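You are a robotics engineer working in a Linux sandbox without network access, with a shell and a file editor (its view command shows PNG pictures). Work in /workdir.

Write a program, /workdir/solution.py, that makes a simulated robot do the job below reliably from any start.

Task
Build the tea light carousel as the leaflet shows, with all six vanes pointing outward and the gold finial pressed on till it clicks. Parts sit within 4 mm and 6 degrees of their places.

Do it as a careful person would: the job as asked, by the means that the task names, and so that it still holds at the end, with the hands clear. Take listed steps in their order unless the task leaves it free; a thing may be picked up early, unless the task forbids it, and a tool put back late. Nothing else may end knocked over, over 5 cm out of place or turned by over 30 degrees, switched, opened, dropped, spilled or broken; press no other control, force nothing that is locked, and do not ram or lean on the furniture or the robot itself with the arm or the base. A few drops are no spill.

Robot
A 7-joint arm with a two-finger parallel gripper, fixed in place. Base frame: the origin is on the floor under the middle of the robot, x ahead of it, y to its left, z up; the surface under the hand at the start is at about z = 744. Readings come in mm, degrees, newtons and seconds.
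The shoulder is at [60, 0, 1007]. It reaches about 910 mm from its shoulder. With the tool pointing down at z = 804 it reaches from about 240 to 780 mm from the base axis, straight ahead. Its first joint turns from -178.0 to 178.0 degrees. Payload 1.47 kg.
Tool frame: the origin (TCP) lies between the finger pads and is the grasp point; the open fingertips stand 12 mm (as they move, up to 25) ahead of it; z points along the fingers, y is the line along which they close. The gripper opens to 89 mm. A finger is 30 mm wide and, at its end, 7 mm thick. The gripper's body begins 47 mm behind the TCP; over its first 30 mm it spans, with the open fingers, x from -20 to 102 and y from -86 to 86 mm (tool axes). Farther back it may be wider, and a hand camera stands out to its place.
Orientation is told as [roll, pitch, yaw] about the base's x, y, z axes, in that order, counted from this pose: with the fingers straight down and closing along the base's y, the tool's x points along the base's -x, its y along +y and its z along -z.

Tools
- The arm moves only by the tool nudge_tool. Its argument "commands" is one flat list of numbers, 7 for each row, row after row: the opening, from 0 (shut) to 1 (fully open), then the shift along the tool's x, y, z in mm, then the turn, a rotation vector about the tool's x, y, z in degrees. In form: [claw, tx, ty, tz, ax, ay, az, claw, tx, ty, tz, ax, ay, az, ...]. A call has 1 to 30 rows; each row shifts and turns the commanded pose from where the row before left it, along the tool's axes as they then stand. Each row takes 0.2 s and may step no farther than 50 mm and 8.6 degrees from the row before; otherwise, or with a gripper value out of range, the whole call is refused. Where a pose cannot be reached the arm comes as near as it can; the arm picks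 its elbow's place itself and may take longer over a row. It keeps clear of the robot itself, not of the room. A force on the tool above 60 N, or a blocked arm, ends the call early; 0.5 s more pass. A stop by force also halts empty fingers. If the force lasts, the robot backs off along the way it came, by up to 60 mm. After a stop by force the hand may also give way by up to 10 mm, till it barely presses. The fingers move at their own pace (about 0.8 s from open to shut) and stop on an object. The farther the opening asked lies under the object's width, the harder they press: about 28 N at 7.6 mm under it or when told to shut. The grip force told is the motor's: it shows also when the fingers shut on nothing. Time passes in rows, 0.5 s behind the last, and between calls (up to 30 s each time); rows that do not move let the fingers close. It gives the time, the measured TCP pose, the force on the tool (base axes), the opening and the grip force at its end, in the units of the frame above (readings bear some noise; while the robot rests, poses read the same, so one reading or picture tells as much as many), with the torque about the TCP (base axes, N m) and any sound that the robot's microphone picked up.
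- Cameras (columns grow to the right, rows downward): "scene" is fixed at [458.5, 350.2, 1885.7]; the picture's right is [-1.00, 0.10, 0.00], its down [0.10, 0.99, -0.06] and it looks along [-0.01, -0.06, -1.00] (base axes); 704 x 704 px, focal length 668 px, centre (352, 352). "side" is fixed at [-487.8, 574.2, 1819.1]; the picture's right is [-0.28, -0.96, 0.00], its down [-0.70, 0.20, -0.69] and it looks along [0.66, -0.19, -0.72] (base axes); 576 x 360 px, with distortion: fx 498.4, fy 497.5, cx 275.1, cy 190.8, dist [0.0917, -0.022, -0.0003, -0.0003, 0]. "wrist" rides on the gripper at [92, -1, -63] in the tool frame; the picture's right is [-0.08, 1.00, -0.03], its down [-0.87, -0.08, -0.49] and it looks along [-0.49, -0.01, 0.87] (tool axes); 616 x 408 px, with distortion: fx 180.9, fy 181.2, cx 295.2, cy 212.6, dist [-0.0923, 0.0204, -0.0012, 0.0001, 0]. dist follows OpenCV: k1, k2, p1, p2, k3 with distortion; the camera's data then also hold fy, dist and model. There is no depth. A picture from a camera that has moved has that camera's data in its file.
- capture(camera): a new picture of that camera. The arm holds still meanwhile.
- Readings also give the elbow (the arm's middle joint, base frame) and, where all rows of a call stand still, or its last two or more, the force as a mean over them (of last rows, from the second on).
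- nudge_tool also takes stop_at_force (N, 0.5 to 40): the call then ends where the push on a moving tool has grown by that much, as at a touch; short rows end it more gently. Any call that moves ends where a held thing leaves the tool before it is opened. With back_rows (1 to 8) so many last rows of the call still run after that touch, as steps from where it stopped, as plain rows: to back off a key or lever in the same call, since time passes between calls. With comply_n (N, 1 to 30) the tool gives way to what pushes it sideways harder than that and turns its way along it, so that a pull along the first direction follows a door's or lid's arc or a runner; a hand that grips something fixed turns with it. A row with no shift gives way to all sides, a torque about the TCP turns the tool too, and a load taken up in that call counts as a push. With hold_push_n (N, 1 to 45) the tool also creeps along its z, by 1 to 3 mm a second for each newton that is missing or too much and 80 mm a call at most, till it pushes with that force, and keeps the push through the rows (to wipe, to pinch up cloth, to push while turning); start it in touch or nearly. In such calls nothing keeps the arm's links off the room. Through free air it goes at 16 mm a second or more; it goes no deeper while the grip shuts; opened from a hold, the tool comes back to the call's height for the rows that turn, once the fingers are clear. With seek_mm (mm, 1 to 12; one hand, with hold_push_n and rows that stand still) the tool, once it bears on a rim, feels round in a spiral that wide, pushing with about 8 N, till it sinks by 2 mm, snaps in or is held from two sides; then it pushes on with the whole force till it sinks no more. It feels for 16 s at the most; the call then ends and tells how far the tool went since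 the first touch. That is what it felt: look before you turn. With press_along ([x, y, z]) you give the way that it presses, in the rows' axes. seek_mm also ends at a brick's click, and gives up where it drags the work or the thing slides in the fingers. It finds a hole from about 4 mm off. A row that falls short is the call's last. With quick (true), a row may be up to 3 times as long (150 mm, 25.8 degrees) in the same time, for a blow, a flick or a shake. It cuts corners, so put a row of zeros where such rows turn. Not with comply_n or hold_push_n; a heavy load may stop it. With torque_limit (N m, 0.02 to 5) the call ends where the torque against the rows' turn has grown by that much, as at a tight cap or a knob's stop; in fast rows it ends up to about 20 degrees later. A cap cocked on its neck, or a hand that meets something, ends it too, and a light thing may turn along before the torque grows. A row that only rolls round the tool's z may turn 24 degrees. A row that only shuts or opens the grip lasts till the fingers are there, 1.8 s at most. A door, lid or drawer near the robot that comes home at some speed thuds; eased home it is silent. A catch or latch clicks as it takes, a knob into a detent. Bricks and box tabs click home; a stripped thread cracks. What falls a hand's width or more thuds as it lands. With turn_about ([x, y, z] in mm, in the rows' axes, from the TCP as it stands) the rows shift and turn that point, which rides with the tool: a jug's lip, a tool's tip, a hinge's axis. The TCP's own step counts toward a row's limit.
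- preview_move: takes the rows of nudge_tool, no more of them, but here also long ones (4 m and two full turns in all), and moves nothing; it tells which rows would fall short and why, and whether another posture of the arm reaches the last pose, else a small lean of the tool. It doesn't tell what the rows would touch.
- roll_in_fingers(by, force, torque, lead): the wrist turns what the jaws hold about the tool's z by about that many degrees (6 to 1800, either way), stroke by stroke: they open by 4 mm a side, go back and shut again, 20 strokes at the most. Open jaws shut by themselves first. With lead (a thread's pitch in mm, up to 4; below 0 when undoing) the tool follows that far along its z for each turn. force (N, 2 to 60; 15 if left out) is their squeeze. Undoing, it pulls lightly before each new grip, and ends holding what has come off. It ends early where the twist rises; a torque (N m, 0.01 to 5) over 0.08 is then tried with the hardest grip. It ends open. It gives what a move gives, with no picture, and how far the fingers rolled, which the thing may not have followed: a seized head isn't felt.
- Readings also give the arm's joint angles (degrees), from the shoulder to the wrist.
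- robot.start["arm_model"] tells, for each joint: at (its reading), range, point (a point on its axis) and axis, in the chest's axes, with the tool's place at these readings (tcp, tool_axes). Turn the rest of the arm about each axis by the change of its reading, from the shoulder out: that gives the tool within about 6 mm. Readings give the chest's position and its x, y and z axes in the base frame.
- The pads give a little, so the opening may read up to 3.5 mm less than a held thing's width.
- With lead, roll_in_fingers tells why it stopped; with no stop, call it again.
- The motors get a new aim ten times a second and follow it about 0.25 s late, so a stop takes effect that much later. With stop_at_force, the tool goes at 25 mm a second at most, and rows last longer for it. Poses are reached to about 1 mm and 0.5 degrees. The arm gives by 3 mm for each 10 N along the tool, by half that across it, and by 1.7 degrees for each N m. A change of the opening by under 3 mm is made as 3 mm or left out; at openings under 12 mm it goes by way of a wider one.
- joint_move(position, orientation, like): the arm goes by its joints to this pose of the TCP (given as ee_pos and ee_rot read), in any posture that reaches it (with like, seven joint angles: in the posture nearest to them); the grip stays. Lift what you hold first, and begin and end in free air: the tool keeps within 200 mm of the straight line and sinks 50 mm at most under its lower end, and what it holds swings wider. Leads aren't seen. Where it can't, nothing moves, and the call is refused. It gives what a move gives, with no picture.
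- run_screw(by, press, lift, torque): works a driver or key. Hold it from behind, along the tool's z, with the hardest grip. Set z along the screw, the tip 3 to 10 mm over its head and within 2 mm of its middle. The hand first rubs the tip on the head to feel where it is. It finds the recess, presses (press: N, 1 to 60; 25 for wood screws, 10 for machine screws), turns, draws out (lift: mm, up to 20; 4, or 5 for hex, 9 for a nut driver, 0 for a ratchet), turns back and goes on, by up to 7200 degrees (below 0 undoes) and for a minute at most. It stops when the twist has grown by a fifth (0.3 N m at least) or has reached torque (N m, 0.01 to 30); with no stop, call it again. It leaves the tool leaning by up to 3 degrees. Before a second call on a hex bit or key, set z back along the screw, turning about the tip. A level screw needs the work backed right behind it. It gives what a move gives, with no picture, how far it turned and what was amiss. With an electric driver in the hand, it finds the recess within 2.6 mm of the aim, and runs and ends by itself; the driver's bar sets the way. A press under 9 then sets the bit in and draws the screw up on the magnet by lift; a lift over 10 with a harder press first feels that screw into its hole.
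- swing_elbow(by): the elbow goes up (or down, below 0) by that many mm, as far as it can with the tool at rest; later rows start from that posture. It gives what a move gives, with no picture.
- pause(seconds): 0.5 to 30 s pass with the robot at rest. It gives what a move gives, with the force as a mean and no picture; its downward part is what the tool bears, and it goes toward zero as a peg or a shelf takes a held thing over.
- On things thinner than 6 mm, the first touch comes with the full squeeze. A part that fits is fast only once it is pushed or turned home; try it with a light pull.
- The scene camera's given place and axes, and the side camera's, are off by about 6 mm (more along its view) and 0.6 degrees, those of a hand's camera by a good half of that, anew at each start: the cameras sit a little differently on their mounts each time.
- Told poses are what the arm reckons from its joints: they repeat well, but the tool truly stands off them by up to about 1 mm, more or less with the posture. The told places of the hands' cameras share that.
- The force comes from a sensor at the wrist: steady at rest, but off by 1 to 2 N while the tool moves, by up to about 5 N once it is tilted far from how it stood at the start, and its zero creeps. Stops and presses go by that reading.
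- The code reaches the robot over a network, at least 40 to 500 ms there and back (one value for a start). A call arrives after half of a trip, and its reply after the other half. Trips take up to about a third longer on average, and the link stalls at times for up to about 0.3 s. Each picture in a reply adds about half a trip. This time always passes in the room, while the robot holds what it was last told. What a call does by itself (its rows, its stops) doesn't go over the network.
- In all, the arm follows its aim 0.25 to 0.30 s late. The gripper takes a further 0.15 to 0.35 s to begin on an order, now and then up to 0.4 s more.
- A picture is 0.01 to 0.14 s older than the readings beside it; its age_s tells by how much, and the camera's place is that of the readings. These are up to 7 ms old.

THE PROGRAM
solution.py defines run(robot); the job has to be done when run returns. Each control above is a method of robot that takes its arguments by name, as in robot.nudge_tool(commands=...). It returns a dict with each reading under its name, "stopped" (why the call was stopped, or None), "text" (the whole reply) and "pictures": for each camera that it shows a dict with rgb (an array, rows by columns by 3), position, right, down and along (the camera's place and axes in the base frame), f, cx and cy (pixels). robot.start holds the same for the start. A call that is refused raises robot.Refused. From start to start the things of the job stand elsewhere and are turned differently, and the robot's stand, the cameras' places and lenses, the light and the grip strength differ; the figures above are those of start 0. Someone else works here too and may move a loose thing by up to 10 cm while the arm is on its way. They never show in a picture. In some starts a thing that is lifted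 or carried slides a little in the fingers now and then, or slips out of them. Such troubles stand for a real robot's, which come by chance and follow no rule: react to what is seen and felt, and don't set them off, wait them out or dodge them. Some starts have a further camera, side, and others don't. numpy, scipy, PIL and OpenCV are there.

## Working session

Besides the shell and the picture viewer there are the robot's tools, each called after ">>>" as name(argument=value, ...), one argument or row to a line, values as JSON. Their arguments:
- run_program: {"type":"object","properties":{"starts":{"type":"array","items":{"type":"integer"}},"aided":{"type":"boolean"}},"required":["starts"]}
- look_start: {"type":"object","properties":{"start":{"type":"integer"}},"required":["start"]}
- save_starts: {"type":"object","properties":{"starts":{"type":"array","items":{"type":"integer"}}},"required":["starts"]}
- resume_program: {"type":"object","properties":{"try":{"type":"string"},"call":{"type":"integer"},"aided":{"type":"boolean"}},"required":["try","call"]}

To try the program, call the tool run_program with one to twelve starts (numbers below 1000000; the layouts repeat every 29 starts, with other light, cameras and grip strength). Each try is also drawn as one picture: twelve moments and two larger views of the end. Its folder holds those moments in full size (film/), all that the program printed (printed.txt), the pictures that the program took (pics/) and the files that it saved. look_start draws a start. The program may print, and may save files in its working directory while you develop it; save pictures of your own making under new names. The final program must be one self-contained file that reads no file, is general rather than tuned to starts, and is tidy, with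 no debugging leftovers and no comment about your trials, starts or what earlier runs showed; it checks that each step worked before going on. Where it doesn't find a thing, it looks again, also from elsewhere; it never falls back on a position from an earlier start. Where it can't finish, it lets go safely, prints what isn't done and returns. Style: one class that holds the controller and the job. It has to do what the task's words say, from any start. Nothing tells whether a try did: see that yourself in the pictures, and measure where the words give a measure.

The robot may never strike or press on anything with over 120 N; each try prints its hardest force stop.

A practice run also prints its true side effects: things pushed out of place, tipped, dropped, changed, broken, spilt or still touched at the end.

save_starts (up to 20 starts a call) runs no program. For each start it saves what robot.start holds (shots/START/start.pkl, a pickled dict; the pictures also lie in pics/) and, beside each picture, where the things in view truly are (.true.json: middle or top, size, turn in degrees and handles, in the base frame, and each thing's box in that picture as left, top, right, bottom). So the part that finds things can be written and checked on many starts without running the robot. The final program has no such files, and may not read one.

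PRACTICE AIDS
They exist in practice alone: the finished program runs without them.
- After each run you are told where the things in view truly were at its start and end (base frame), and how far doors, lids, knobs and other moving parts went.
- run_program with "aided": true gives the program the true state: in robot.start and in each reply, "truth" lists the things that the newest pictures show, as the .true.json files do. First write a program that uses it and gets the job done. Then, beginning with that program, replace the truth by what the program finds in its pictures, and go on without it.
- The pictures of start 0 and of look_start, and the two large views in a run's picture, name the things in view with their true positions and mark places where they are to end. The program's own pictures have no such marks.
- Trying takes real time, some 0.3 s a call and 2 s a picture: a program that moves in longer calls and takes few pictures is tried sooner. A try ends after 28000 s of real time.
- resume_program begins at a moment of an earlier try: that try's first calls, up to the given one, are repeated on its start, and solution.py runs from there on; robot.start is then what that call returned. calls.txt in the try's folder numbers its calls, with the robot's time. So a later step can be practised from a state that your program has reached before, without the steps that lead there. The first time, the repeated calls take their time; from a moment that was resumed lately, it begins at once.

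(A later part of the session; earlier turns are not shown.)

```bash
cd /workdir/dev && cat kin.py job1.py
```

```text
class Arm:
    """Kinematics of the arm, batched over postures."""

    def __init__(self, start):
        model = start["arm_model"]
        points = np.array(model["point"] + [model["tcp"]], float)
        axes = unit(np.array(model["axis"], float))
        tool = np.array(model["tool_axes"], float).T
        for j, angle in enumerate(model["at"]):
            back = turn(-angle * axes[j])
            points[j + 1:] = (points[j + 1:] - points[j]) @ back.T + points[j]
            axes[j + 1:] = axes[j + 1:] @ back.T
            tool = back @ tool
        self.shoulder = points[0] + np.array(start["chest position"], float)
        self.links = np.diff(points, axis=0)
        self.axes = axes
        self.cross = np.array([np.cross(np.eye(3), a) for a in axes])
        self.tool = Rotation.from_matrix(tool).as_matrix()
        self.low, self.high = np.array(model["range"], float).T

    def forward(self, q):
        """Joint points (the TCP last), joint axes and tool axes for postures q."""
        a = np.radians(np.atleast_2d(q))
        R = np.broadcast_to(np.eye(3), (len(a), 3, 3))
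        points, axes = [np.broadcast_to(self.shoulder, (len(a), 3))], []
        for j, K in enumerate(self.cross):
            axes.append(R @ self.axes[j])
            s, c = np.sin(a[:, j, None, None]), np.cos(a[:, j, None, None])
            R = R @ (np.eye(3) + s * K + (1 - c) * (K @ K))
            points.append(points[-1] + R @ self.links[j])
        return np.stack(points, 1), np.stack(axes, 1), R @ self.tool

    def balls(self, q):
        """Centres and radii of balls that cover the arm from the shoulder to the flange."""
        points, axes, R = (each[0] for each in self.forward(q))
        elbow, wrist = points[3], points[5]
        forearm = wrist + axes[4] * ((elbow - wrist) @ axes[4])
        stretches = [(self.shoulder, elbow, 5, 90), (forearm, wrist, 8, 68), (wrist, wrist, 1, 78),
                     (points[7] - 175 * R[:, 2], points[7] - 265 * R[:, 2], 4, 52)]
        return (np.vstack([np.linspace(a, b, n) for a, b, n, _ in stretches]),
                np.concatenate([np.full(n, radius) for _, _, n, radius in stretches]))

    def seed(self, p, R):
        """An elbow-up posture near each pose."""
        wrist = p - 247 * R[:, :, 2] - self.shoulder
        heading = np.arctan2(wrist[:, 1], wrist[:, 0])
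        ahead = np.stack([np.cos(heading), np.sin(heading), 0 * heading], 1)
        pitch = np.arctan2((R[:, :, 2] * ahead).sum(1), -R[:, 2, 2])
        r = np.hypot(wrist[:, 0], wrist[:, 1]) - 76 * np.cos(pitch)
        h = wrist[:, 2] - 76 * np.sin(pitch)
        d = np.clip(np.hypot(r, h), 120, 640)
        upper, fore = 297.7, 351.2
        q = np.zeros((len(p), 7))
        q[:, 0] = np.degrees(heading)
        q[:, 1] = np.degrees(np.arctan2(r, h) - np.arccos((upper**2 + d**2 - fore**2) / (2 * upper * d))) - 10.2
        q[:, 3] = 202.9 - np.degrees(np.arccos((upper**2 + fore**2 - d**2) / (2 * upper * fore)))
        q[:, 5] = 180 - np.degrees(pitch) - q[:, 1] - q[:, 3]
        rest = self.forward(q)[2].transpose(0, 2, 1) @ R
        q[:, 6] = np.degrees(np.arctan2(rest[:, 1, 0] - rest[:, 0, 1], rest[:, 0, 0] + rest[:, 1, 1]))
        return q

    def solve(self, p, R, q=None):
        """Postures for the poses, and how awkward each is (inf where out of reach)."""
        p, R = np.reshape(p, (-1, 3)).astype(float), np.reshape(R, (-1, 3, 3))
        q = self.seed(p, R) if q is None else np.array(np.broadcast_to(q, (len(p), 7)), float)
        low, high = self.low + 10, self.high - 10
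        low[[3, 5]] = 36, 5
        ease = np.tile([1, 1, 0.35, 1, 1, 1, 1.0], (len(q), 1))
        for _ in range(22):
            q = np.clip(q, low, high)
            points, axes, now = self.forward(q)
            J = np.concatenate([np.cross(axes, points[:, -1:] - points[:, :-1]) / 300, axes], 2).transpose(0, 2, 1)
            miss = np.concatenate([(p - points[:, -1]) / 300,
                                   Rotation.from_matrix(R @ now.transpose(0, 2, 1)).as_rotvec()], 1)
            free = ease
            for _ in range(2):
                W = J * free[:, None]
                step = np.linalg.solve(W @ J.transpose(0, 2, 1) + 1e-3 * np.eye(6), miss[..., None])
                step = (W.transpose(0, 2, 1) @ step)[..., 0]
                free = ease * ~((q <= low) & (step < 0) | (q >= high) & (step > 0))
            q = q + np.degrees(step) / np.maximum(1, np.abs(step).max(1, keepdims=True) / 0.3)
        q = np.clip(q, low, high)
        nimble = np.linalg.svd(J, compute_uv=False)[:, -1]
        awkward = (0.1 / nimble) ** 2 + (q[:, 2] / 50) ** 2 + (q[:, 4] / 100) ** 2 + (q[:, 6] / 160) ** 6
        return q, np.where((np.abs(miss).max(1) < 2e-3) & (awkward < 4), awkward, np.inf)
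def above(pose, height):
    """A tool pose drawn back as nearly upward as its pads can slide off a thing."""
    return pose.shifted(height * unit(UP - pose.R[2, 1] * pose.R[:, 1]))


def beside(pose, ahead, across):
    """A tool pose shifted on its level, toward its camera and along the way its fingers close."""
    side = unit(pose.R[:, 1] * [1, 1, 0])
    return pose.shifted(ahead * np.cross(UP, side) + across * side)


def apart(a, b):
    """Distance and angle between two poses."""
    return np.linalg.norm(a.p - b.p), np.linalg.norm(turn_of(a.R.T @ b.R))


def between(a, b, shift, angle=8.0):
    """Poses on the straight way from a to b, at most so far apart; the last one is b."""
    distance, swing = np.linalg.norm(b.p - a.p), turn_of(a.R.T @ b.R)
    count = int(np.ceil(max(1, distance / shift, np.linalg.norm(swing) / angle)))
    return [Pose(a.p + (b.p - a.p) * k / count, a.R @ turn(swing * k / count)) for k in range(1, count + 1)]


class Carousel:
    """The controller and the job."""

    def __init__(self, robot):
        self.robot, self.arm = robot, Arm(robot.start)
        self.note(robot.start)
        self.aim, self.opening = self.tool, FULL_OPENING
        self.camera = self.tool.inv() @ View(robot.start["pictures"]["wrist"]).pose
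        self.mounts = {"wrist": Pose(), "scene": Pose()}
        self.scale, self.level = 0.97, 744.0
        self.kinds = make_kinds(self.scale)
        self.things, self.table = [], None
        self.held = self.in_hand = self.grasp = self.hold = None
        self.calibrated = self.clicked = False
        self.mirages, self.failures, self.chance = [], 0, np.random.default_rng(0)

    # ---- Moving ----

    def note(self, reply):
        R = Rotation.from_euler("xyz", reply["ee_rot"], degrees=True).as_matrix() @ FINGERS_DOWN
        self.reply, self.tool = reply, Pose(reply["ee_pos"], R)
        self.joints, self.width = np.array(reply["joint angles"], float), reply["gripper_width"]
        if re.search(r"heard:.*(snap|click)", reply["text"]):
            self.clicked |= any(finial.bearer or finial is self.held for finial in self.all("finial"))

    def follow(self, path, **options):
        """Takes the tool through poses, a row for each. Tells whether it got to the last."""
        for first in range(0, len(path), 30):
            rows = []
            for pose in path[first:first + 30]:
                step = self.aim.inv() @ pose
                rows += [np.clip(self.opening / FULL_OPENING, 0, 1), *step.p, *turn_of(step.R)]
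                self.aim = pose
            self.note(self.robot.nudge_tool(commands=[float(v) for v in rows], **options))
            distance, angle = apart(self.aim, self.tool)
            if self.reply["stopped"] or distance > 6 or angle > 3:
                self.aim = self.tool
                return False
        return True

    def rest(self, rows=2):
        self.follow([self.aim] * rows)

    def glide(self, *waypoints, pace=45.0, exactly=True):
        """Moves through free air and comes to rest."""
        if all(max(apart(self.aim, waypoint)) < 0.05 for waypoint in waypoints):
            return
        path = [self.aim]
        for waypoint in waypoints:
            path += between(path[-1], waypoint, pace)
        arrived = self.follow(path[1:] + path[-1:] * 2)
        self.check_hold()
        if self.reply["stopped"] or exactly and not arrived:
            raise Trouble(f"the arm did not get through ({self.reply['stopped'] or 'out of reach'})")
        self.aim = self.aim.twisted(0.4 * np.r_[self.tool.p - self.aim.p, turn_of(self.tool.R @ self.aim.R.T)])

    def feel(self, *legs, force=4.0):
        """Moves along (pose, mm per row) legs until the tool touches. Tells whether the way was free."""
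        path = [self.aim]
        for pose, pace in legs:
            path += between(path[-1], pose, pace)
        free = self.follow(path[1:], stop_at_force=force)
        self.check_hold()
        return free

    def set_fingers(self, opening):
        self.opening = opening
        self.rest(1)

    def check_hold(self):
        if self.held and (self.reply["grip_force"] < 2 or self.width < 0.4 * self.grasp.width):
            lost, self.held = self.held, None
            self.things.remove(lost)
            raise Trouble(f"the {lost.name} left the fingers")

    def travel(self, goal):
        """Goes up, across at the lowest height that is clear, and down to the goal. A load is carried gently."""
        (posture,), (awkward,) = self.arm.solve(goal.p, goal.R)

        def no_worse(leg):
            gap = self.least_gap(*leg[0])
            return self.is_clear(leg, min(gap - 0.5, 0.4 * gap, 5))

        for height in (0, 110, 150, 190, 230, 270, 310, 370, 440, 510) if np.isfinite(awkward) else ():
            up, down = self.rise(self.aim, self.joints, height), self.rise(goal, posture, height)
            across = self.sweep(up[-1][1], down[-1][1])
            if self.is_clear(across, 20) and no_worse(up) and no_worse(down):
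                break
        else:
            raise Trouble("no clear way was found")
        lead, rows = [pose for pose, _ in up[1:]], across[2::2]
        length = int(np.ceil(len(rows) / np.ceil(len(rows) / 15)))
        for first in range(0, len(rows), length):
            leg = rows[first:first + length]
            by_joints = length > 4 and not self.held
            self.glide(*lead, *[pose for pose, _ in leg if not by_joints], exactly=False)
            if not self.take_posture(*leg[-1]):
                self.glide(*[pose for pose, _ in (leg if by_joints else leg[-1:])])
            lead = []
        self.glide(*[pose for pose, _ in down[-2:0:-1]], goal)

    def take_posture(self, pose, posture):
        """Goes to a pose by the joints, unless the arm is there in about that posture. Tells whether it is there."""
        elbows = self.arm.forward([self.joints, posture])[0][:, 3]
        alike = np.linalg.norm(elbows[1] - elbows[0]) < 50 and np.abs(self.joints - posture)[3:].max() < 20
        if not (alike and max(apart(self.tool, pose)) < 4) and self.is_clear(self.sweep(self.joints, posture), 10):
            orientation = Rotation.from_matrix(pose.R @ FINGERS_DOWN).as_euler("xyz", degrees=True)
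            with suppress(self.robot.Refused):
                self.note(self.robot.joint_move(position=pose.p.tolist(), orientation=orientation.tolist(), like=posture.tolist()))
                self.aim = pose if max(apart(self.tool, pose)) < 4 and not self.reply["stopped"] else self.tool
                self.check_hold()
                if self.reply["stopped"]:
                    raise Trouble(f"the arm did not get through ({self.reply['stopped']})")
        return max(apart(self.tool, pose)) < 6

    def sweep(self, start, end):
        """An odd number of tool poses and postures while all joints turn evenly."""
        tips = self.arm.forward(np.linspace(start, end, 9))
        shift = np.linalg.norm(np.diff(tips[0][:, -1], axis=0), axis=1).max()
        angle = np.linalg.norm(turn_of(tips[2][1:] @ tips[2][:-1].transpose(0, 2, 1)), axis=1).max()
        postures = np.linspace(start, end, 2 * int(8 * max(shift / 42, angle / 7.5)) + 3)
        points, _, axes = self.arm.forward(postures)
        return [(Pose(p, R), q) for p, R, q in zip(points[:, -1], axes, postures)]

    def rise(self, pose, posture, height):
        """Tool poses and postures on the way up to a height over the table, drawn in where the reach ends."""
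        lift = max(0, self.level + height - pose.p[2])
        tops = [pose.raised(by) for by in np.linspace(0, lift, 1 + int(np.ceil(lift / 40)))]
        postures = self.arm.solve([top.p for top in tops], [top.R for top in tops], posture)[0]
        points, _, axes = self.arm.forward(postures)
        return list(zip([pose] + [Pose(p, R) for p, R in zip(points[1:, -1], axes[1:])], postures))

    # ---- Room ----

    def all(self, name):
        return [thing for thing in self.things if thing.name == name]

    def loose(self, name):
        return [thing for thing in self.all(name) if thing.bearer is None]

    def the(self, name):
        if not self.all(name):
            raise Trouble(f"the {name} was not found")
        return self.all(name)[0]

    @lru_cache(maxsize=None)
    def hand_points(self, opening):
        """Points on the gripper and its camera, each with a margin."""
        housing = self.camera([0, 0, -15])
        surface = skin(gripper_shape(opening).solids)
        bracket = np.linspace([30, 0, -125], housing, 9)
        margins = np.clip((tip_ahead(opening) - 20 - surface[:, 2]) / 15, 0, 2.5)
        return np.vstack([surface, bracket, housing]), np.r_[margins, np.full(9, 11), 25]

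    def gaps(self, tool, posture, opening, ignore=None, laden=False):
        """How near the robot comes to the table and to each thing, up to 25 mm."""
        points, margins = self.hand_points(round(opening))
        centres, radii = self.arm.balls(posture)
        points, margins = np.vstack([tool(points), centres]), np.r_[margins, radii]
        if laden and self.held:
            load = (tool @ self.in_hand)(self.held.kind.shape.edges[::5, 0])
            points, margins = np.vstack([points, load]), np.r_[margins, np.zeros(len(load))]
        heights = points[:, 2] - margins - self.level
        points, margins = points[heights < 290], margins[heights < 290]
        return np.array([min(heights.min(), 25)] + [thing.distance(points, margins, 25) for thing in self.things
                                                    if thing is not ignore and thing is not self.held])

    def least_gap(self, tool, posture):
        return self.gaps(tool, posture, max(self.width, self.opening), laden=True).min()

    def is_clear(self, leg, least):
        return all(self.least_gap(pose, posture) >= least for pose, posture in leg)

    def choose(self, options, ignore=None, lift=65.0, least=1.0, further=None):
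        """The cost and index of the best of some (tool pose, opening, cost) options, by posture and free room.

        After failures the choice is varied."""
        count = len(options)
        poses = [pose for pose, _, _ in options]
        poses += [above(pose, lift) for pose in poses]
        postures, awkward = self.arm.solve([pose.p for pose in poses], [pose.R for pose in poses])
        bounds = np.maximum(awkward[:count], awkward[count:]) + [cost for _, _, cost in options]
        bounds += max(self.failures - 1, 0) * 2 * self.chance.random(count)
        keep, scored = 40 if further else 1, []
        for index in np.argsort(bounds):
            if not np.isfinite(bounds[index]) or len(scored) >= keep and bounds[index] >= scored[keep - 1][0]:
                break
            gaps = self.gaps(poses[index], postures[index], options[index][1], ignore)
            if gaps.min() >= least and lift:
                gaps = np.minimum(gaps, self.gaps(poses[count + index], postures[count + index], options[index][1], ignore))
            if gaps.min() >= least:
                scored = sorted(scored + [(bounds[index] + (8 / gaps - 8 / 25).sum(), index)])
        if further:
            totals = ((cost + further(index), index) for cost, index in scored)
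            scored = sorted(islice((total for total in totals if np.isfinite(total[0])), 25))
        return scored[0] if scored else (np.inf, None)
```

```bash
cd /workdir/dev && cat job3.py
```

```text
    # ---- Planning ----

    @cached_property
    def grasps_of_vanes(self):
        return vane_grasps(self.kinds["vane"].shape)

    def grasps(self, name, pose):
        return self.grasps_of_vanes if name == "vane" else round_grasps(name, self.scale, pose.R[2, 2] < 0.7)

    def seat_pose(self, name, slot):
        seat = STEPS[name]
        turned = Pose(R=rz(360 * slot / self.kinds[name].count))
        return self.the(seat.bearer).pose @ turned @ Pose(self.scale * np.array([seat.orbit, 0, seat.height]))

    def free_slots(self, name):
        return sorted(set(range(self.kinds[name].count)) - {thing.slot for thing in self.all(name)})

    @staticmethod
    def spins(name, grasp):
        """The grasp, turned about the part's axis in all the ways that come to the same."""
        return [grasp._replace(pose=Pose(R=rz(a)) @ grasp.pose) for a in range(0, 360, 15 if name in ROUND else 360)]

    def plan_placing(self, name, grasp, least=1.0):
        """The cost, slot and tool pose of the best way to seat a part held by that grasp.

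        Far slots go first, while there is room, and no peg of the turntable is left on the far side."""
        ways, options = [], []
        for slot, spun in product(self.free_slots(name), self.spins(name, grasp)):
            seat = self.seat_pose(name, slot)
            pose, outward = seat.raised(grasp.short) @ spun.pose, unit(seat.p - self.arm.shoulder)
            cost = -(seat.p - self.the(STEPS[name].bearer).pose.p) @ (outward * [1, 1, 0]) / 10
            if name == "turntable":
                cost = (wrap(azimuth_of((pose @ grasp.pose.inv()).R[:, 0]) - azimuth_of(outward) - 45, 90) / 12) ** 2
            ways.append((slot, pose))
            options.append((pose, grasp.width + RELEASE, cost))
        cost, index = self.choose(options, lift=STEPS[name].depth * self.scale + 40, least=least)
        return (cost, *ways[index]) if index is not None else (cost, None, None)

    def plan_picking(self, thing, for_seating=True):
        """The cost and the grasp of the best way to pick a thing up, so that it can also be seated if asked."""
        grasps = [grasp for grasp in self.grasps(thing.name, thing.pose) if grasp.firm or not for_seating]
        ways = [(number, spun) for number, grasp in enumerate(grasps) for spun in self.spins(thing.name, grasp)]
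        poses = [thing.pose @ grasp.pose for _, grasp in ways]
        costs = [grasp.cost + apart(pose, self.tool)[1] / 300 for pose, (_, grasp) in zip(poses, ways)]

        @lru_cache(maxsize=None)
        def placing(number):
            return self.plan_placing(thing.name, grasps[number])[0] if for_seating else 0

        cost, index = self.choose([(pose, grasp.opening, cost) for pose, (_, grasp), cost in zip(poses, ways, costs)],
                                  thing, further=lambda index: placing(ways[index][0]))
        return cost, None if index is None else ways[index][1]

    # ---- Handling ----

    def approach(self, thing, for_seating):
        """Brings the open fingers over a thing and looks at it from two places.

        Gives the grasp (None if there is none), whether it allows seating, and the pictures."""
        views = []
        while True:
            for direct in (True, False) if for_seating else (False,):
                grasp = self.plan_picking(thing, direct)[1]
                if grasp:
                    break
            if grasp:
                over, self.opening = above(thing.pose @ grasp.pose, 65), grasp.opening
                distance, angle = apart(over, self.tool)
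            if views and (not grasp or distance < 20 and angle < 8):
                return grasp, direct, views
            if len(views) > 2:
                self.travel(over)
                return grasp, direct, views
            if not grasp:
                over = self.viewpoint(thing.middle, 190, azimuth_of(thing.middle - self.arm.shoulder), -25)
                if not over:
                    raise Trouble(f"the {thing.name} cannot be reached")
            if not views:
                views.append(self.look_from_beside(over))
            self.travel(over)
            views.append(self.look())
            if not self.recognise(thing, views):
                self.miss(thing)
            self.check_neighbours(thing, views[-1])

    def grip(self, thing, grasp, views):
        """Comes down on a thing, looks once more and shuts the fingers on it."""
        self.glide(above(thing.pose @ grasp.pose, 65), above(thing.pose @ grasp.pose, 20), pace=15)
        views, tilt = views[-2:] + [self.look()], {"vane": 2.5, "spindle": 0.7}.get(thing.name, 0.1)
        result = fit(views, thing.kind.shape, thing.pose, [2, 2, 0.8, tilt, tilt, 2], self.blockers(thing))
        if result.supports[-1] < 0.2:
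            self.miss(thing)
        thing.move_to(result.pose)
        pose = thing.pose @ grasp.pose
        if not self.feel((above(pose, 16), 4), (above(pose, 4), 4), (pose, 1.5)):
            if apart(pose, self.tool)[0] > 3.5:
                raise Trouble(f"the fingers met something on their way to the {thing.name}")
        self.set_fingers(grasp.width - 4.5 if thing.name == "tea light" else 0)
        if not max(-7, -0.5 * grasp.width) < self.width - grasp.width < 3.5 or self.reply["grip_force"] < 3:
            self.set_fingers(grasp.opening)
            raise Trouble(f"the fingers missed the {thing.name}")

    def pick(self, thing, grasp, views):
        self.grip(thing, grasp, views)
        self.held, self.grasp, self.in_hand, self.hold = thing, grasp, self.tool.inv() @ thing.pose, None
        self.look_at_hold()
        if thing.name == "spindle" and thing.pose.R[2, 2] > 0.9:
            self.feel((self.aim.shifted((SPINDLE_FOOT + 3) * thing.pose.R[:, 2]), 4), force=15)
        self.glide(self.aim.raised(45), pace=6)

    def let_go(self, opening, rise):
        self.held = None
        self.set_fingers(opening)
        self.glide(above(self.aim, 15), above(self.aim, rise), pace=12)

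    def carrying(self, target, like):
        """The tool pose that brings the held part to a target; a round part stays turned as in the pose like."""
        if self.held.name in ROUND:
            R = target.R.T @ like.R @ self.in_hand.R
            target = target @ Pose(R=rz(azimuth_of([R[0, 0] + R[1, 1], R[1, 0] - R[0, 1]])))
        return target @ self.in_hand.inv()

    def place(self):
        """Seats the held part and checks that it sits there."""
        thing, seat = self.held, STEPS[self.held.name]
        bearer, depth = self.the(seat.bearer), seat.depth * self.scale
        held_as = self.grasp._replace(pose=self.in_hand.inv(), short=self.grasp.short + 1)
        _, slot, planned = self.plan_placing(thing.name, held_as, least=0.1)
        if planned is None:
            raise Trouble(f"there is no room to seat the {thing.name} as it is held")

        def over(height, aside=(0, 0)):
            return beside(self.carrying(self.seat_pose(thing.name, slot) @ Pose(height * UP), planned), *aside)

        self.travel(over(depth + 40))
        for asides in SEARCH:
            views = []
            for pose in list(self.lookouts(bearer, over(depth + 40))):
                self.glide(over(depth + 40), pose, pace=25)
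                views.append(self.look_at_hold())
            self.measure_bearer(bearer, views)
            self.glide(over(depth + 40), over(depth + 20), over(depth + 12), over(depth + 7), pace=25)
            self.measure_bearer(bearer, views + [self.look_at_hold()])
            if any(self.insert(partial(over, aside=aside), depth) for aside in asides):
                break
        else:
            raise Trouble(f"the {thing.name} did not go in")
        seated, left = over(0) @ self.in_hand, (self.tool.p - over(0).p)[2]
        self.let_go(self.grasp.width + RELEASE, depth + 40)
        self.check_seat(thing, seated, left)

    def insert(self, over, depth):
        """Lowers the held part by feel, slowly at the mouth and at the bottom. Tells whether it went in."""
        def left():
            return (self.tool.p - over(0).p)[2]

        end = self.grasp.short or -2
        legs = [(over(depth + 3), 2), (over(max(depth - 5, end)), 1.2)]
        if depth > end + 15:
            legs.append((over(end + 6), 5))
        if not self.feel(*legs, (over(end), 1.5)) and end + 4.5 < left() < depth - 2:
            self.feel((over(end), 1.5), force=9)
        enough = 3 if self.held.name == "vane" else max(0.62 * depth, min(depth - 10, 25), self.grasp.short + 2)
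        if left() < enough:
            return True
        self.glide(self.aim.raised(3), over(depth + 4), pace=8)
        return False

    def check_seat(self, thing, seated, left):
        """Looks whether a part that was let go so far above its seat now sits there; if not, it stays a loose one."""
        bearer = self.the(STEPS[thing.name].bearer)
        thing.move_to(seated.raised(max(left, 0)))
        views, before = [self.look(), self.look_from_beside(self.aim)], bearer.pose.p
        if bearer.name == "hub":
            self.measure_bearer(bearer, views)
        seated = seated.shifted(bearer.pose.p - before)
        fits = [fit(views, thing.kind.shape, seated.raised(height), [1.5, 1.5, 1.5, 4, 4, 4], self.blockers(thing))
                for height in np.arange(0, max(left, 0) + 4, 3)]
        result = best((each.support - 0.01 * (each.pose.p - seated.p)[2], each) for each in fits)[1]
        thing.move_to(result.pose)
        self.report("  seat", result.support, (seated.inv() @ result.pose).p, turn_of(seated.R.T @ result.pose.R))
        if result.support > 0.3:
            self.count_as_built(thing)

    def count_as_built(self, thing):
        """Counts a part as built in if it sits in a free slot. Tells whether it does."""
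        proud = 0.75 * STEPS["finial"].depth if thing.name == "finial" else 3.2
        for slot in self.free_slots(thing.name):
            seat = self.seat_pose(thing.name, slot)
            if thing.name in ROUND:
                seat = seat @ Pose(R=rz(azimuth_of(seat.R.T @ thing.pose.R[:, 0])))
            off = seat.inv()(thing.pose.p)
            if np.hypot(*off[:2]) < 4 and abs(off[2]) < proud and apart(seat, thing.pose)[1] < 6:
                thing.move_to(seat)
                thing.bearer, thing.slot = self.the(STEPS[thing.name].bearer), slot
                thing.bearer.riders.append(thing)
                return True
        return False

    def free_spots(self, radius):
        """Some roomy places on the table, in easy reach."""
        scored = []
        for azimuth, distance in product(range(-110, 111, 4), range(340, 601, 30)):
            spot = (self.arm.shoulder + distance * toward(azimuth)) * [1, 1, 0] + self.level * UP
            room = min(self.inside_table(spot) - 20, *(thing.distance(spot[None], np.zeros(1), radius + 70)
                                                       for thing in self.things if thing is not self.held))
            if room > radius + 12:
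                scored.append((abs(distance - 480) / 6 + np.linalg.norm(spot - self.tool.p) / 25 - room, spot))
        spots = []
        for _, spot in sorted(scored, key=lambda each: each[0]):
            if all(np.linalg.norm(spot - other) > 60 for other in spots):
                spots.append(spot)
        return spots[:5]

    def ways_to_put_down(self, thing):
        """How a part may be let go on the table and how it then lies, the most useful way first.

        A vane that is held from below is stood on its blade's end, from where it tips onto its peg."""
        rests = [rest for rest in thing.kind.rests if rest.p[2] < 25]
        if thing.name != "vane":
            return [(rest, rest) for rest in sorted(rests, key=lambda rest: -rest.R[2, 2] * thing.pose.R[2, 2])]
        steep = [resting(0, pitch, -30) for pitch in (35, 42, 50, 58, 66, 72)]
        steep = [(pose.raised(-pose(thing.kind.shape.corners)[:, 2].min()), rests[0]) for pose in steep]
        return [(rest, rest) for rest in rests[:2]] + steep + [(rest, rest) for rest in rests[2:]]

    def put_down(self):
        """Lays the held part on a free spot, turned so that it is easy to pick up again."""
        thing, kind = self.held, self.held.kind
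        places = [Pose(spot, rz(yaw)) for spot in self.free_spots(kind.shape.radius) for yaw in range(0, 360, 15)]

        def tool_poses(rest, grasp):
            upright = min(self.spins(thing.name, grasp), key=lambda spun: (rest @ spun.pose).R[2, 2])
            return [place @ kind.centred(rest) @ upright.pose for place in places]

        for offered, rest in self.ways_to_put_down(thing) if places else ():
            easiest = min(self.grasps(thing.name, rest), key=lambda grasp: grasp.cost + 12 * (rest @ grasp.pose).R[2, 2])
            later = tool_poses(rest, easiest)
            costs = 2 * self.arm.solve([pose.p for pose in later], [pose.R for pose in later])[1] + np.arange(len(later)) / 100
            poses = tool_poses(offered, self.grasp._replace(pose=self.in_hand.inv()))
            opening = self.grasp.opening if offered is rest else 45
            index = self.choose([(pose.raised(2), opening, cost) for pose, cost in zip(poses, costs)])[1]
            if index is not None:
                break
        else:
            raise Trouble(f"there is no room to put the {thing.name} down")
        self.travel(poses[index].raised(65))
        self.feel((poses[index].raised(10), 5), (poses[index], 1.5), force=3)
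        thing.move_to(places[index] @ kind.centred(rest))
        self.let_go(opening, 65)

    def drag_clear(self, thing):
        """Draws a hemmed-in part into the open, under a light push of the shut fingertips."""
        points = thing.pose(thing.kind.shape.edges[::3, 0])

        def room(shift):
            gaps = [other.distance(points + shift, np.zeros(len(points)), 45) for other in self.things if other is not thing]
            reach = np.hypot(*(thing.middle + shift - self.arm.shoulder)[:2])
            return min(self.inside_table(thing.middle + shift), *gaps) - abs(reach - 480) / 5

        way = max(toward(np.arange(0, 360, 15)), key=lambda way: sum(room(by * way) for by in (12, 30, 50)))
        middle = thing.pose(max(thing.kind.shape.solids, key=lambda solid: solid.radius).middle)
        middle[2] = max(middle[2], self.level + 3)
        poses = [Pose(middle + 15 * np.sin(np.radians(abs(lean))) * UP, hand(azimuth, lean)) @ Pose(-tip_ahead(0) * UP)
                 for azimuth in range(0, 360, 20) for lean in (0, -15, -30)]

        def at_the_end(index):
            return self.choose([(poses[index].shifted(50 * way), 0, 0)], thing)[0]

        index = self.choose([(pose, 0, 20 * (1 + pose.R[2, 2])) for pose in poses], thing, further=at_the_end)[1]
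        if index is None:
            raise Trouble(f"the {thing.name} cannot be reached")
        self.opening = 0
        self.travel(poses[index].raised(65))
        if self.feel((poses[index].raised(18), 5), (poses[index].raised(-4), 1.5), force=3):
            raise Trouble(f"the fingers missed the {thing.name}")
        self.follow([self.aim] * 3 + between(self.aim, self.aim.shifted(50 * way), 3), hold_push_n=3,
                    press_along=(-UP @ self.aim.R).tolist())
        self.glide(self.aim.raised(65), pace=12)
        self.things.remove(thing)
        self.survey([thing.name])

    def press_finial(self):
        """Presses the finial's ball with the shut fingertips, harder and harder, until it clicks."""
        finial = self.the("finial")
        ball = finial.pose([0, 0, (FINIAL_TOP - BALL_RADIUS) * self.scale])
        outward = azimuth_of(ball - self.arm.shoulder)
        options = []
        for turned, lean in product(range(0, 360, 15), (0, 8, -8)):
            pose = Pose(ball, hand(outward + turned, lean)) @ Pose(-(tip_ahead(0) + BALL_RADIUS * self.scale) * UP)
            options.append((pose, 0, abs(wrap(turned, 180)) / 20 + abs(lean) / 4 + apart(pose, self.tool)[1] / 200))
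        index = self.choose(options, finial)[1]
        if index is None:
            raise Trouble("the finial cannot be reached")
        pose, self.opening = options[index][0], 0
        self.travel(pose.raised(35))
        if self.feel((pose.raised(5), 5), (pose.raised(-6), 1.2), force=3):
            raise Trouble("the finial is not on the hub")
        for force in (10, 18, 26, 34, 40, 45):
            if not self.clicked:
                self.follow([self.aim] * 6, hold_push_n=force, press_along=(-UP @ self.aim.R).tolist())
        self.follow([self.aim.raised(by) for by in (10, 20, 30, 45, 45, 45)])
        self.aim = self.tool
        if not self.clicked:
            raise Trouble("the finial did not click")

    def turn_bearer(self, name):
        """Turns the turntable or the hub by one of its riders, so that a free slot comes within reach."""
        bearer = self.the(STEPS[name].bearer)
        free = self.seat_pose(name, self.free_slots(name)[0]).p - bearer.pose.p
        angle = np.copysign(50, wrap(azimuth_of(free) - azimuth_of(bearer.pose.p - self.arm.shoulder)))
        rider = self.nearest([thing for thing in bearer.riders if thing.name == name])
        grasp, _, views = self.approach(rider, False)
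        if not grasp:
            raise Trouble(f"the {bearer.name} cannot be turned")
        self.grip(rider, grasp, views)
        hold = bearer.pose.inv() @ self.aim
        self.follow([bearer.pose @ Pose(R=rz(a)) @ hold for a in np.linspace(0, angle, 20)], stop_at_force=8)
        bearer.move_to(self.aim @ hold.inv())
        self.let_go(grasp.width + RELEASE, 65)

    # ---- The job ----

    def nearest(self, things):
        return min(things, key=lambda thing: np.linalg.norm(thing.middle - self.arm.shoulder))

    def within_reach(self, name):
        """Whether a free slot can be reached with one of the usual grasps."""
        grasps = sorted((grasp for grasp in self.grasps(name, Pose()) if grasp.firm), key=lambda grasp: grasp.cost)
        return any(np.isfinite(self.plan_placing(name, grasp)[0]) for grasp in grasps[:20])

    def build_in(self, name):
        """Brings one part of that name nearer to its place. One that lies on the carousel goes first."""
        if len(self.all(name)) < self.kinds[name].count and self.failures < 2 or not self.loose(name):
            raise Trouble(f"a {name} was not found")
        base = self.the("base")
        loose = sorted(self.loose(name), key=lambda thing: np.linalg.norm(thing.middle - self.arm.shoulder))
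        astray = [thing for thing in loose if np.hypot(*(thing.middle - base.middle)[:2]) < base.kind.shape.radius]
        if name in ("tree", "vane") and not astray and len(loose) < len(self.all(name)) and not self.within_reach(name):
            return self.turn_bearer(name)
        thing = astray[0] if astray else loose[max(self.failures - 1, 0) % len(loose)]
        grasp, direct, views = self.approach(thing, True)
        if self.count_as_built(thing):
            return
        if not grasp:
            return self.drag_clear(thing)
        self.pick(thing, grasp, views)
        return self.place() if direct else self.put_down()

    def next_step(self):
        """The words for the first step that is not done, and its action."""
        if not self.calibrated:
            return "finding the base", self.prepare
        for name in STEPS:
            if self.free_slots(name):
                return f"{name} ({len(self.free_slots(name))} to go)", partial(self.build_in, name)
            if name == "finial" and not self.clicked:
                return "pressing the finial on", self.press_finial
        return None

    def prepare(self):
        self.things = []
        self.survey(("leaflet", "base", "block", "spindle"))
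        self.calibrate()
        self.calibrated, self.things = True, self.all("base")
        self.survey(self.kinds)

    def recover(self):
        """Draws the hand back, puts down what it holds and looks at the table afresh."""
        with suppress(Trouble):
            self.feel((above(self.aim, 50), 5), force=12)
        if self.held:
            with suppress(Trouble):
                self.put_down()
        if self.calibrated:
            with suppress(Trouble):
                self.survey([name for name in STEPS if self.free_slots(name)][:1])

    def run(self):
        tries, failures = Counter(), Counter()
        while step := self.next_step():
            words, action = step
            tries[words] += 1
            self.failures = failures[words]
            if tries[words] > TRIES:
                print(f"Not done: {words} and the steps after it.")
                break
            try:
                action()
            except Trouble as trouble:
                print(f"{words}: {trouble}.")
                self.failures = failures[words] = failures[words] + 1
                self.recover()
        self.opening = FULL_OPENING
        with suppress(Trouble):
            self.travel(self.parking_places()[0])
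```

```bash
cd /workdir/dev && cat job2.py
```

```text
    # ---- Seeing ----

    def look(self, camera="wrist"):
        view = View(self.robot.capture(camera=camera)["pictures"][camera])
        if camera == "wrist":
            self.tool = view.pose @ self.camera.inv()
        view = view.moved(view.pose @ self.mounts[camera])
        view.robot = [(gripper_shape(round(self.width)), self.tool)]
        return view

    def look_from_beside(self, pose):
        """A wrist picture from a clear place next to a tool pose, for a second line of sight."""
        options = [(beside(pose, ahead, across).raised(higher), self.opening, abs(ahead) / 40 + higher / 40)
                   for ahead, across in ((0, 60), (0, -60), (60, 0), (-60, 0)) for higher in (0, 30, 80)]
        index = self.choose(options, lift=0, least=20)[1]
        self.travel(pose if index is None else options[index][0])
        return self.look()

    def blockers(self, thing, but=()):
        """What may hide a thing."""
        return [(other.kind.shape, other.pose) for other in self.things if other not in (thing, self.held, *but)
                and np.linalg.norm(other.middle - thing.middle) < other.kind.shape.radius + thing.kind.shape.radius + 120]

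    def hidden_by_robot(self, view, posture):
        points, _, axes = self.arm.forward(posture)
        centres, radii = self.arm.balls(posture)
        gripper = Pose(points[0, -1], axes[0])([[0, 0, -50], self.camera.p])
        return view.balls_mask(np.vstack([centres, gripper]), np.r_[radii + 15, 95, 45])

    def parking_places(self):
        """Folded poses to either side, first the one that hides less of the table from the scene camera."""
        view = View(self.robot.start["pictures"]["scene"])
        table = view.table_mask()
        ahead = azimuth_of(view.on_level([np.argwhere(table).mean(0)[::-1]], self.level)[0] - self.arm.shoulder)
        places = []
        for azimuth in np.clip([ahead - 80, ahead + 80], -95, 95):
            pose = Pose(self.arm.shoulder + 260 * toward(azimuth) + 90 * UP, hand(azimuth))
            posture = self.arm.solve(pose.p, pose.R)[0][0]
            places.append(((table & self.hidden_by_robot(view, posture)).sum(), pose))
        return [pose for _, pose in sorted(places, key=lambda scored: scored[0])]

    def viewpoint(self, point, distance, azimuth, lean):
        """A clear pose, near the one asked for, from which the wrist camera looks at a point."""
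        options = []
        for turned, leaned, farther in product((0, -20, 20, -45, 45), (0, -12, 12), (0, 40, 90, 150)):
            R = hand(azimuth + turned, lean + leaned)
            pose = Pose(point - R @ self.camera([0, 0, distance + farther]), R)
            options.append((pose, self.opening, abs(turned) / 30 + abs(leaned) / 15 + farther / 50))
        index = self.choose(options, lift=0, least=25)[1]
        return None if index is None else options[index][0]

    def overviews(self):
        """Pictures of the table, each with the mask of what the robot hides, from one place after another."""
        for pose in self.parking_places():
            self.travel(pose)
            view = self.look("scene")
            rim = cv2.convexHull(cv2.findNonZero(view.table_mask().astype(np.uint8)))[:, 0]
            self.table = view.on_level(rim, self.level)[:, :2].astype(np.float32)
            yield view, self.hidden_by_robot(view, self.joints)
        sights = [(base.middle + 60 * toward(azimuth), 240, azimuth, 10)
                  for base in self.all("base") for azimuth in azimuth_of(base.pose.p) + np.array([-140, -40, 40, 140])]
        sights += [((self.arm.shoulder + radius * toward(azimuth)) * [1, 1, 0] + self.level * UP, 380, azimuth, -25)
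                   for azimuth, radius in product(range(-100, 101, 40), (380, 640))]
        for sight in sights:
            pose = self.viewpoint(*sight) if self.inside_table(sight[0]) > -50 else None
            if pose:
                self.travel(pose)
                view = self.look()
                yield view, view.gripper_mask(3)

    def inside_table(self, point):
        return cv2.pointPolygonTest(self.table, (float(point[0]), float(point[1])), True)

    def survey(self, wanted):
        """Finds what has moved or is not known yet; for the wanted kinds it looks all over the table."""
        for count, (view, hidden) in enumerate(self.overviews()):
            if count == 0 and self.all("base"):
                self.track_base(view)
                self.things = [thing for thing in self.things if thing.bearer or thing is self.held
                               or thing.name == "base" or not view.lacks(thing, hidden, 0.45)]
            self.read_table(view, hidden)
            if all(len(self.all(name)) == self.kinds[name].count for name in (wanted if count else self.kinds)):
                break

    def track_base(self, view):
        base = self.the("base")
        score, pose = view.slide(base.kind, base.pose, view.paints["red"], 130)
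        if score > 0.3 and apart(pose, base.pose)[0] > 8:
            base.move_to(view.best_turn(base.kind, pose, ()))
            base.seen_close = False

    def unexplained(self, view, kind, but=None):
        """The mask of a picture without the known things that could be taken for one of a kind."""
        free = np.ones(view.size[::-1], bool)
        for thing in self.things:
            if thing is not but:
                floor = thing.name in ("base", "turntable", "hub", "rack", "block") and thing.kind.paint != kind.paint
                solids = [solid for solid in thing.kind.shape.solids if not floor or solid.paint != thing.kind.paint]
                free &= ~view.covered_by(solids, thing.pose, 1 if floor else 2)
        return free

    def read_table(self, view, hidden):
        """Adds the missing things that a picture shows."""
        table = view.table_mask()
        for kind in self.kinds.values():
            paint = view.paints[kind.paint] * ~hidden * (True if kind.name in ("leaflet", "spindle") else table)
            while len(self.all(kind.name)) < kind.count:
                pose = self.likeliest(view, kind, paint * self.unexplained(view, kind))
                if not pose:
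                    break
                reaches = (5, 4, 3, 2, 1.5) if kind.name == "leaflet" else (2, 1.5, 1)
                self.things.append(Thing(kind, fit([view], kind.shape, pose, [3, 3, 0.01, 0.01, 0.01, 3], reaches=reaches).pose))

    def likeliest(self, view, kind, likeness):
        """The likeliest pose for a kind of thing, if there is one; after failures less will do."""
        scored = []
        for score, pose in view.search(kind, likeness, self.level):
            if kind.name == "vane" and pose.R[2, 2] > 0.99:
                score += 0.15 if self.over_rack(pose) else -1
            if score > (0.45 if self.failures < 3 else 0.28) and not (kind.name == "spindle" and pose.R[2, 2] > 0.9):
                scored.append((score - 0.1 * (abs(pose.R[2, 2] - kind.rests[0].R[2, 2]) > 0.5), pose))
        for block in self.all("block") if kind.name == "spindle" else ():
            if view.slide(kind, block.pose @ kind.rests[0], likeness, 3)[0] > 0.2:
                scored.append((2, block.pose @ kind.rests[0]))
        scored = [(score - 0.5 * self.mirages_at(kind, pose), pose) for score, pose in scored if self.mirages_at(kind, pose) < 2]
        return best(scored)[1] if scored else None

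    def mirages_at(self, kind, pose):
        """How often a close look has found no such thing there."""
        return sum(name == kind.name and np.linalg.norm(middle - pose(kind.shape.middle)) < 15 for name, middle in self.mirages)

    def miss(self, thing):
        self.mirages.append((thing.name, thing.middle))
        if not thing.bearer and thing.name != "base":
            self.things.remove(thing)
        raise Trouble(f"a {thing.name} is not where it was seen")

    def over_rack(self, pose):
        return any((np.abs(rack.pose.inv()(pose.p)[:2]) < [150, 14]).all() for rack in self.all("rack"))

    def sight_base(self, view, guess):
        """The base's pose from one picture alone: first by its red patch, then by all its edges."""
        kind, blockers = self.kinds["base"], self.blockers(self.the("base"))
        disc = Shape(kind.shape.solids[:1], creases=False)
        pose = view.slide(kind, guess, view.paints["red"], 50)[1]
        pose = fit([view.painted("red")], disc, pose, [9, 9, 9, 0.3, 0.3, 0.01], blockers, reaches=(12, 9, 7, 5, 3, 2)).pose
        pose = view.best_turn(kind, pose, blockers)
        starts = [pose.shifted(share * (pose.p - view.at) + drop * view.R[:, 1]) for share in (-0.03, -0.015, 0, 0.015)
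                  for drop in (-2, 0)]
        return max((fit([view], kind.shape, start, [9, 9, 9, 3, 3, 3], blockers) for start in starts),
                   key=lambda result: result.support)

    def calibrate(self):
        """Looks at the base from all round, for the wrist camera's mount, the kit's size and the table's height."""
        base, sights = self.the("base"), []
        outward = azimuth_of(base.pose.p - self.arm.shoulder)
        for turned, lean, distance in ((-135, 20, 220), (-75, -10, 330), (-25, 20, 210), (0, -25, 240), (50, 0, 360),
                                       (90, 25, 220), (140, -5, 230)):
            pose = self.viewpoint(base.middle, distance, outward + turned, lean)
            if pose:
                self.travel(pose)
                view = self.look()
                sight = self.sight_base(view, base.pose)
                if sight.support > 0.4:
                    sights.append((view.pose, sight))
        if len(sights) < 4:
            raise Trouble("the base was not seen well enough")
        first = sights[0][1].pose

        def unpack(x):
            return Pose(x[:3], turn(x[3:6])), Pose(first.p + x[6:9], rz(azimuth_of(first.R[:, 0]) + x[9])), 1 + x[10] / 100

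        def miss(expected, sight):
            quarters = np.round(azimuth_of((expected.R.T @ sight.pose.R)[:, 0]) / 90)
            twist = np.r_[expected.p - sight.pose.p, turn_of(expected.R @ rz(90 * quarters) @ sight.pose.R.T)]
            spread = sight.covariance + np.diag([0.3, 0.3, 0.3, 0.08, 0.08, 0.08]) ** 2
            return np.linalg.solve(np.linalg.cholesky(spread), twist)

        def misses(x):
            mount, pose, growth = unpack(x)
            out = [x[:6] / [4, 4, 5, 0.4, 0.4, 0.4]]
            for camera, sight in sights:
                seen = (camera @ mount).inv() @ pose
                out.append(miss(camera @ Pose(seen.p / growth, seen.R), sight))
            return np.concatenate(out)

        result = least_squares(misses, least_squares(misses, np.zeros(11)).x, loss="cauchy", f_scale=2.5)
        if (np.abs(result.fun[6:]).reshape(-1, 6).max(1) < 5).sum() < 4:
            raise Trouble("the sights of the base do not agree")
        self.mounts["wrist"], pose, growth = unpack(result.x)
        self.scale *= growth
        self.kinds = make_kinds(self.scale)
        for thing in self.things:
            thing.kind = self.kinds[thing.name]
            if thing is not base:
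                thing.move_to(thing.pose.shifted(pose.p - base.pose.p))
        base.move_to(pose)
        base.seen_close, self.level = True, pose.p[2]
        self.travel(self.parking_places()[0])
        view = self.look("scene")
        seen = view.slide(base.kind, pose, view.paints["red"], 40)[1]
        seen = fit([view], base.kind.shape, seen, [20, 20, 20, 0.01, 0.01, 1], self.blockers(base)).pose
        self.mounts["scene"] = self.mounts["scene"] @ view.pose.inv() @ pose @ seen.inv() @ view.pose

    def ways_to_lie(self, thing, anyhow):
        """For each way in which a thing may lie at its place: poses turned about as it seems to be, or anyhow."""
        kind, upright = thing.kind, thing.pose.R[2, 2] > 0.99
        if thing.bearer or thing.name not in STEPS or upright and thing.name in ROUND and not anyhow:
            return [[thing.pose]]
        heading, groups = azimuth_of(thing.pose.R[:, 2 if thing.name in ROUND else 0]), []
        for rest in kind.rests:
            turns = range(0, 360, 6) if anyhow else range(-12, 13, 3)
            if rest.p[2] < 25 or thing.name == "vane" and self.over_rack(thing.pose):
                groups.append([Pose([*thing.middle[:2], self.level], rz(heading + turned)) @ kind.centred(rest)
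                               for turned in (turns if abs(rest.R[2, 2]) < 0.9999 else [0])])
        return groups

    def recognise(self, thing, views, reach=30):
        """Finds a thing in close pictures, near where it was seen. Tells whether it is there.

        With two pictures it is also found where it lies or leans on something."""
        kind, blockers, face = thing.kind, self.blockers(thing), np.vstack(thing.kind.face).mean(0)
        likeness = {view: np.where(self.unexplained(view, kind, thing) & ~view.gripper_mask(1),
                                   view.paints[kind.paint], np.float32(0.3)) for view in views}

        def judged(pose, spread):
            if thing.name in ROUND and kind.period:
                pose = views[-1].best_turn(kind, fit(views, kind.shape, pose, spread, blockers).pose, blockers)
            result = fit(views, kind.shape, pose, spread, blockers, reaches=(4, 3, 2, 1.5, 1, 1))
            colour = np.mean([view.slide(kind, result.pose, likeness[view], 0)[0] for view in views])
            return result.support + 0.3 * colour - 0.15 * (spread is LEANING), result.pose

        def triangulated(pose):
            other = views[-2].slide(kind, pose, likeness[views[-2]], 40)[1]
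            rays = np.stack([unit(views[-1].at - pose(face)), unit(other(face) - views[-2].at)], 1)
            return pose.shifted(np.clip(np.linalg.pinv(rays)[0] @ (other.p - pose.p), 0, 90) * rays[:, 0])

        scored = [judged(thing.pose, spread) for spread in (SLIDING, LEANING)[:len(views)]]
        for anyhow in (False, True)[:len(views)]:
            for group in self.ways_to_lie(thing, anyhow):
                pose = best(views[-1].slide(kind, pose, likeness[views[-1]], reach) for pose in group)[1]
                scored += [judged(pose, SLIDING)] + ([judged(triangulated(pose), LEANING)] if anyhow else [])
            score, pose = best(scored)
            if score > 0.8:
                break
        self.score = score
        if score > 0.38:
            thing.move_to(pose)
            thing.seen_close = True
        return score > 0.38

    def check_neighbours(self, thing, view):
        """Looks whether the things round one are still in their places, and makes those more exact."""
        for other in self.things:
            near = np.linalg.norm(other.middle - thing.middle) < other.kind.shape.radius + 110
            if not near or other.bearer or other is thing or other.name == "leaflet":
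                continue
            if view.shows(other.pose(other.kind.shape.corners)).mean() < 0.7:
                continue
            gone = view.lacks(other, view.gripper_mask(3), 0.1) and not self.mirages_at(other.kind, other.pose)
            if gone and not any(shape.hides(pose.inv()([other.middle]), pose.inv()(view.at), 8)[0] for shape, pose in self.blockers(other)):
                self.miss(other)
            if not other.seen_close:
                self.recognise(other, [view], reach=12)

    def look_at_hold(self):
        """Takes a picture and updates how the held part sits in the fingers.

        The part counts as slid when a new pose suits this picture better and the hold's first picture worse."""
        view, shape = self.look(), self.held.kind.shape
        self.held.move_to(self.tool @ self.in_hand)
        now = view.behind(self.blockers(self.held)).within(self.tool)
        first, pose = self.hold = self.hold or (now, self.in_hand)
        result = fit([first, now], shape, self.in_hand, [0.3, 0.8, 0.3, 0.8, 0.5, 0.8], prior=pose)
        shown, unhindered = (len(shape.seen_edges(pose, now, blockers)) for blockers in (now.robot, now.robot[:1]))
        if first is not now and shown > min(0.85 * unhindered, 50):
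            ray = unit((pose(shape.middle) - now.at) * [1, 0, 1])
            across, spread = ry(90) @ ray, np.diag([0, 0.5, 0, 1, 6, 1])
            spread[:3, 0], spread[:3, 2] = 4 * across, 0.6 * ray
            starts = [Pose(slid * across, ry(tipped)) @ result.pose for slid in (-6, -3, 0, 3, 6) for tipped in (-6, 0, 6)]
            fits = [fit([now], shape, start, spread, prior=pose, reaches=(4, 3, 2, 1.5, 1, 1)) for start in starts]
            free = best((each.support - 0.006 * sum(apart(each.pose, pose)), each) for each in fits)[1]
            gain = fit([first, now], shape, free.pose, [1] * 6, reaches=(1,)).supports - result.supports
            if gain[1] > 0.06 + 0.008 * sum(apart(free.pose, pose)) and gain[1] - gain[0] > 0.2:
                result, self.hold = free, (now, free.pose)
            self.gain = gain, result.supports[-1]
            if result.supports[-1] < 0.15:
                raise Trouble(f"the {self.held.name} sits badly in the fingers")
        self.in_hand = result.pose
        return view.behind([(shape, self.tool @ self.in_hand)])

    def lookouts(self, bearer, over):
        """Clear poses to either side of a tool pose, from which the hand and its load hide the least of the bearer."""
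        shape, blockers, camera = bearer.with_riders(), self.blockers(bearer, bearer.riders), self.hold[0]
        least = min(8, self.least_gap(over, self.joints) - 0.5)

        def clear(pose):
            way = between(over, pose, 12)
            postures, awkward = self.arm.solve([each.p for each in way], [each.R for each in way], self.joints)
            return np.isfinite(awkward).all() and self.is_clear(zip(way, postures), least)

        def merit(pose):
            hand_and_load = [(gripper_shape(round(self.width)), pose), (self.held.kind.shape, pose @ self.in_hand)]
            seen = shape.seen_edges(bearer.pose, camera.moved(pose @ camera.pose), hand_and_load + blockers)
            return len(seen) * (120 + abs((pose.p - over.p) @ over.R[:, 1]) - (pose.p - over.p)[2])

        for side in (1, -1):
            poses = [beside(over, ahead, side * across).raised(higher)
                     for ahead, across, higher in product((-40, 0, 40), (0, 30, 60), (0, 25))]
            yield next(filter(clear, sorted(poses, key=merit, reverse=True)), over)

    def measure_bearer(self, bearer, views):
        """Updates the pose of a built-in part that takes the next one; it has some play and may have spun."""
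        kind, shape, blockers = bearer.kind, bearer.with_riders(), self.blockers(bearer, bearer.riders)
        tilt = 0.6 if bearer.bearer else 0.05

        def fitted(pose):
            height = self.seat_pose(bearer.name, 0).p[2] if bearer.bearer else self.level
            upright = Pose([*pose.p[:2], height], rz(azimuth_of(pose.R[:, 0])))
            return fit(views, shape, pose, [2, 2, 0.3, tilt, tilt, 3 if kind.period else 0.01], blockers, upright,
                       reaches=(4, 3, 2, 1.5, 1, 1))

        results = [fitted(bearer.pose)]
        if results[0].supports.max() < 0.5:
            results += [fitted(bearer.pose.shifted(4 * toward(azimuth))) for azimuth in range(0, 360, 60)]
        if kind.period and len(views) < 3:
            pose = max(results, key=lambda each: each.supports.sum()).pose
            results += [fitted(view.best_turn(kind, pose, blockers, shape if bearer.bearer else None)) for view in views]
        result = max(results, key=lambda each: each.supports.sum() + 0.05 * (each is results[0]))
        self.gain = result.supports
        if result.supports.max() < 0.3:
            raise Trouble(f"the {bearer.name} is not where it was")
        bearer.move_to(result.pose)
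```

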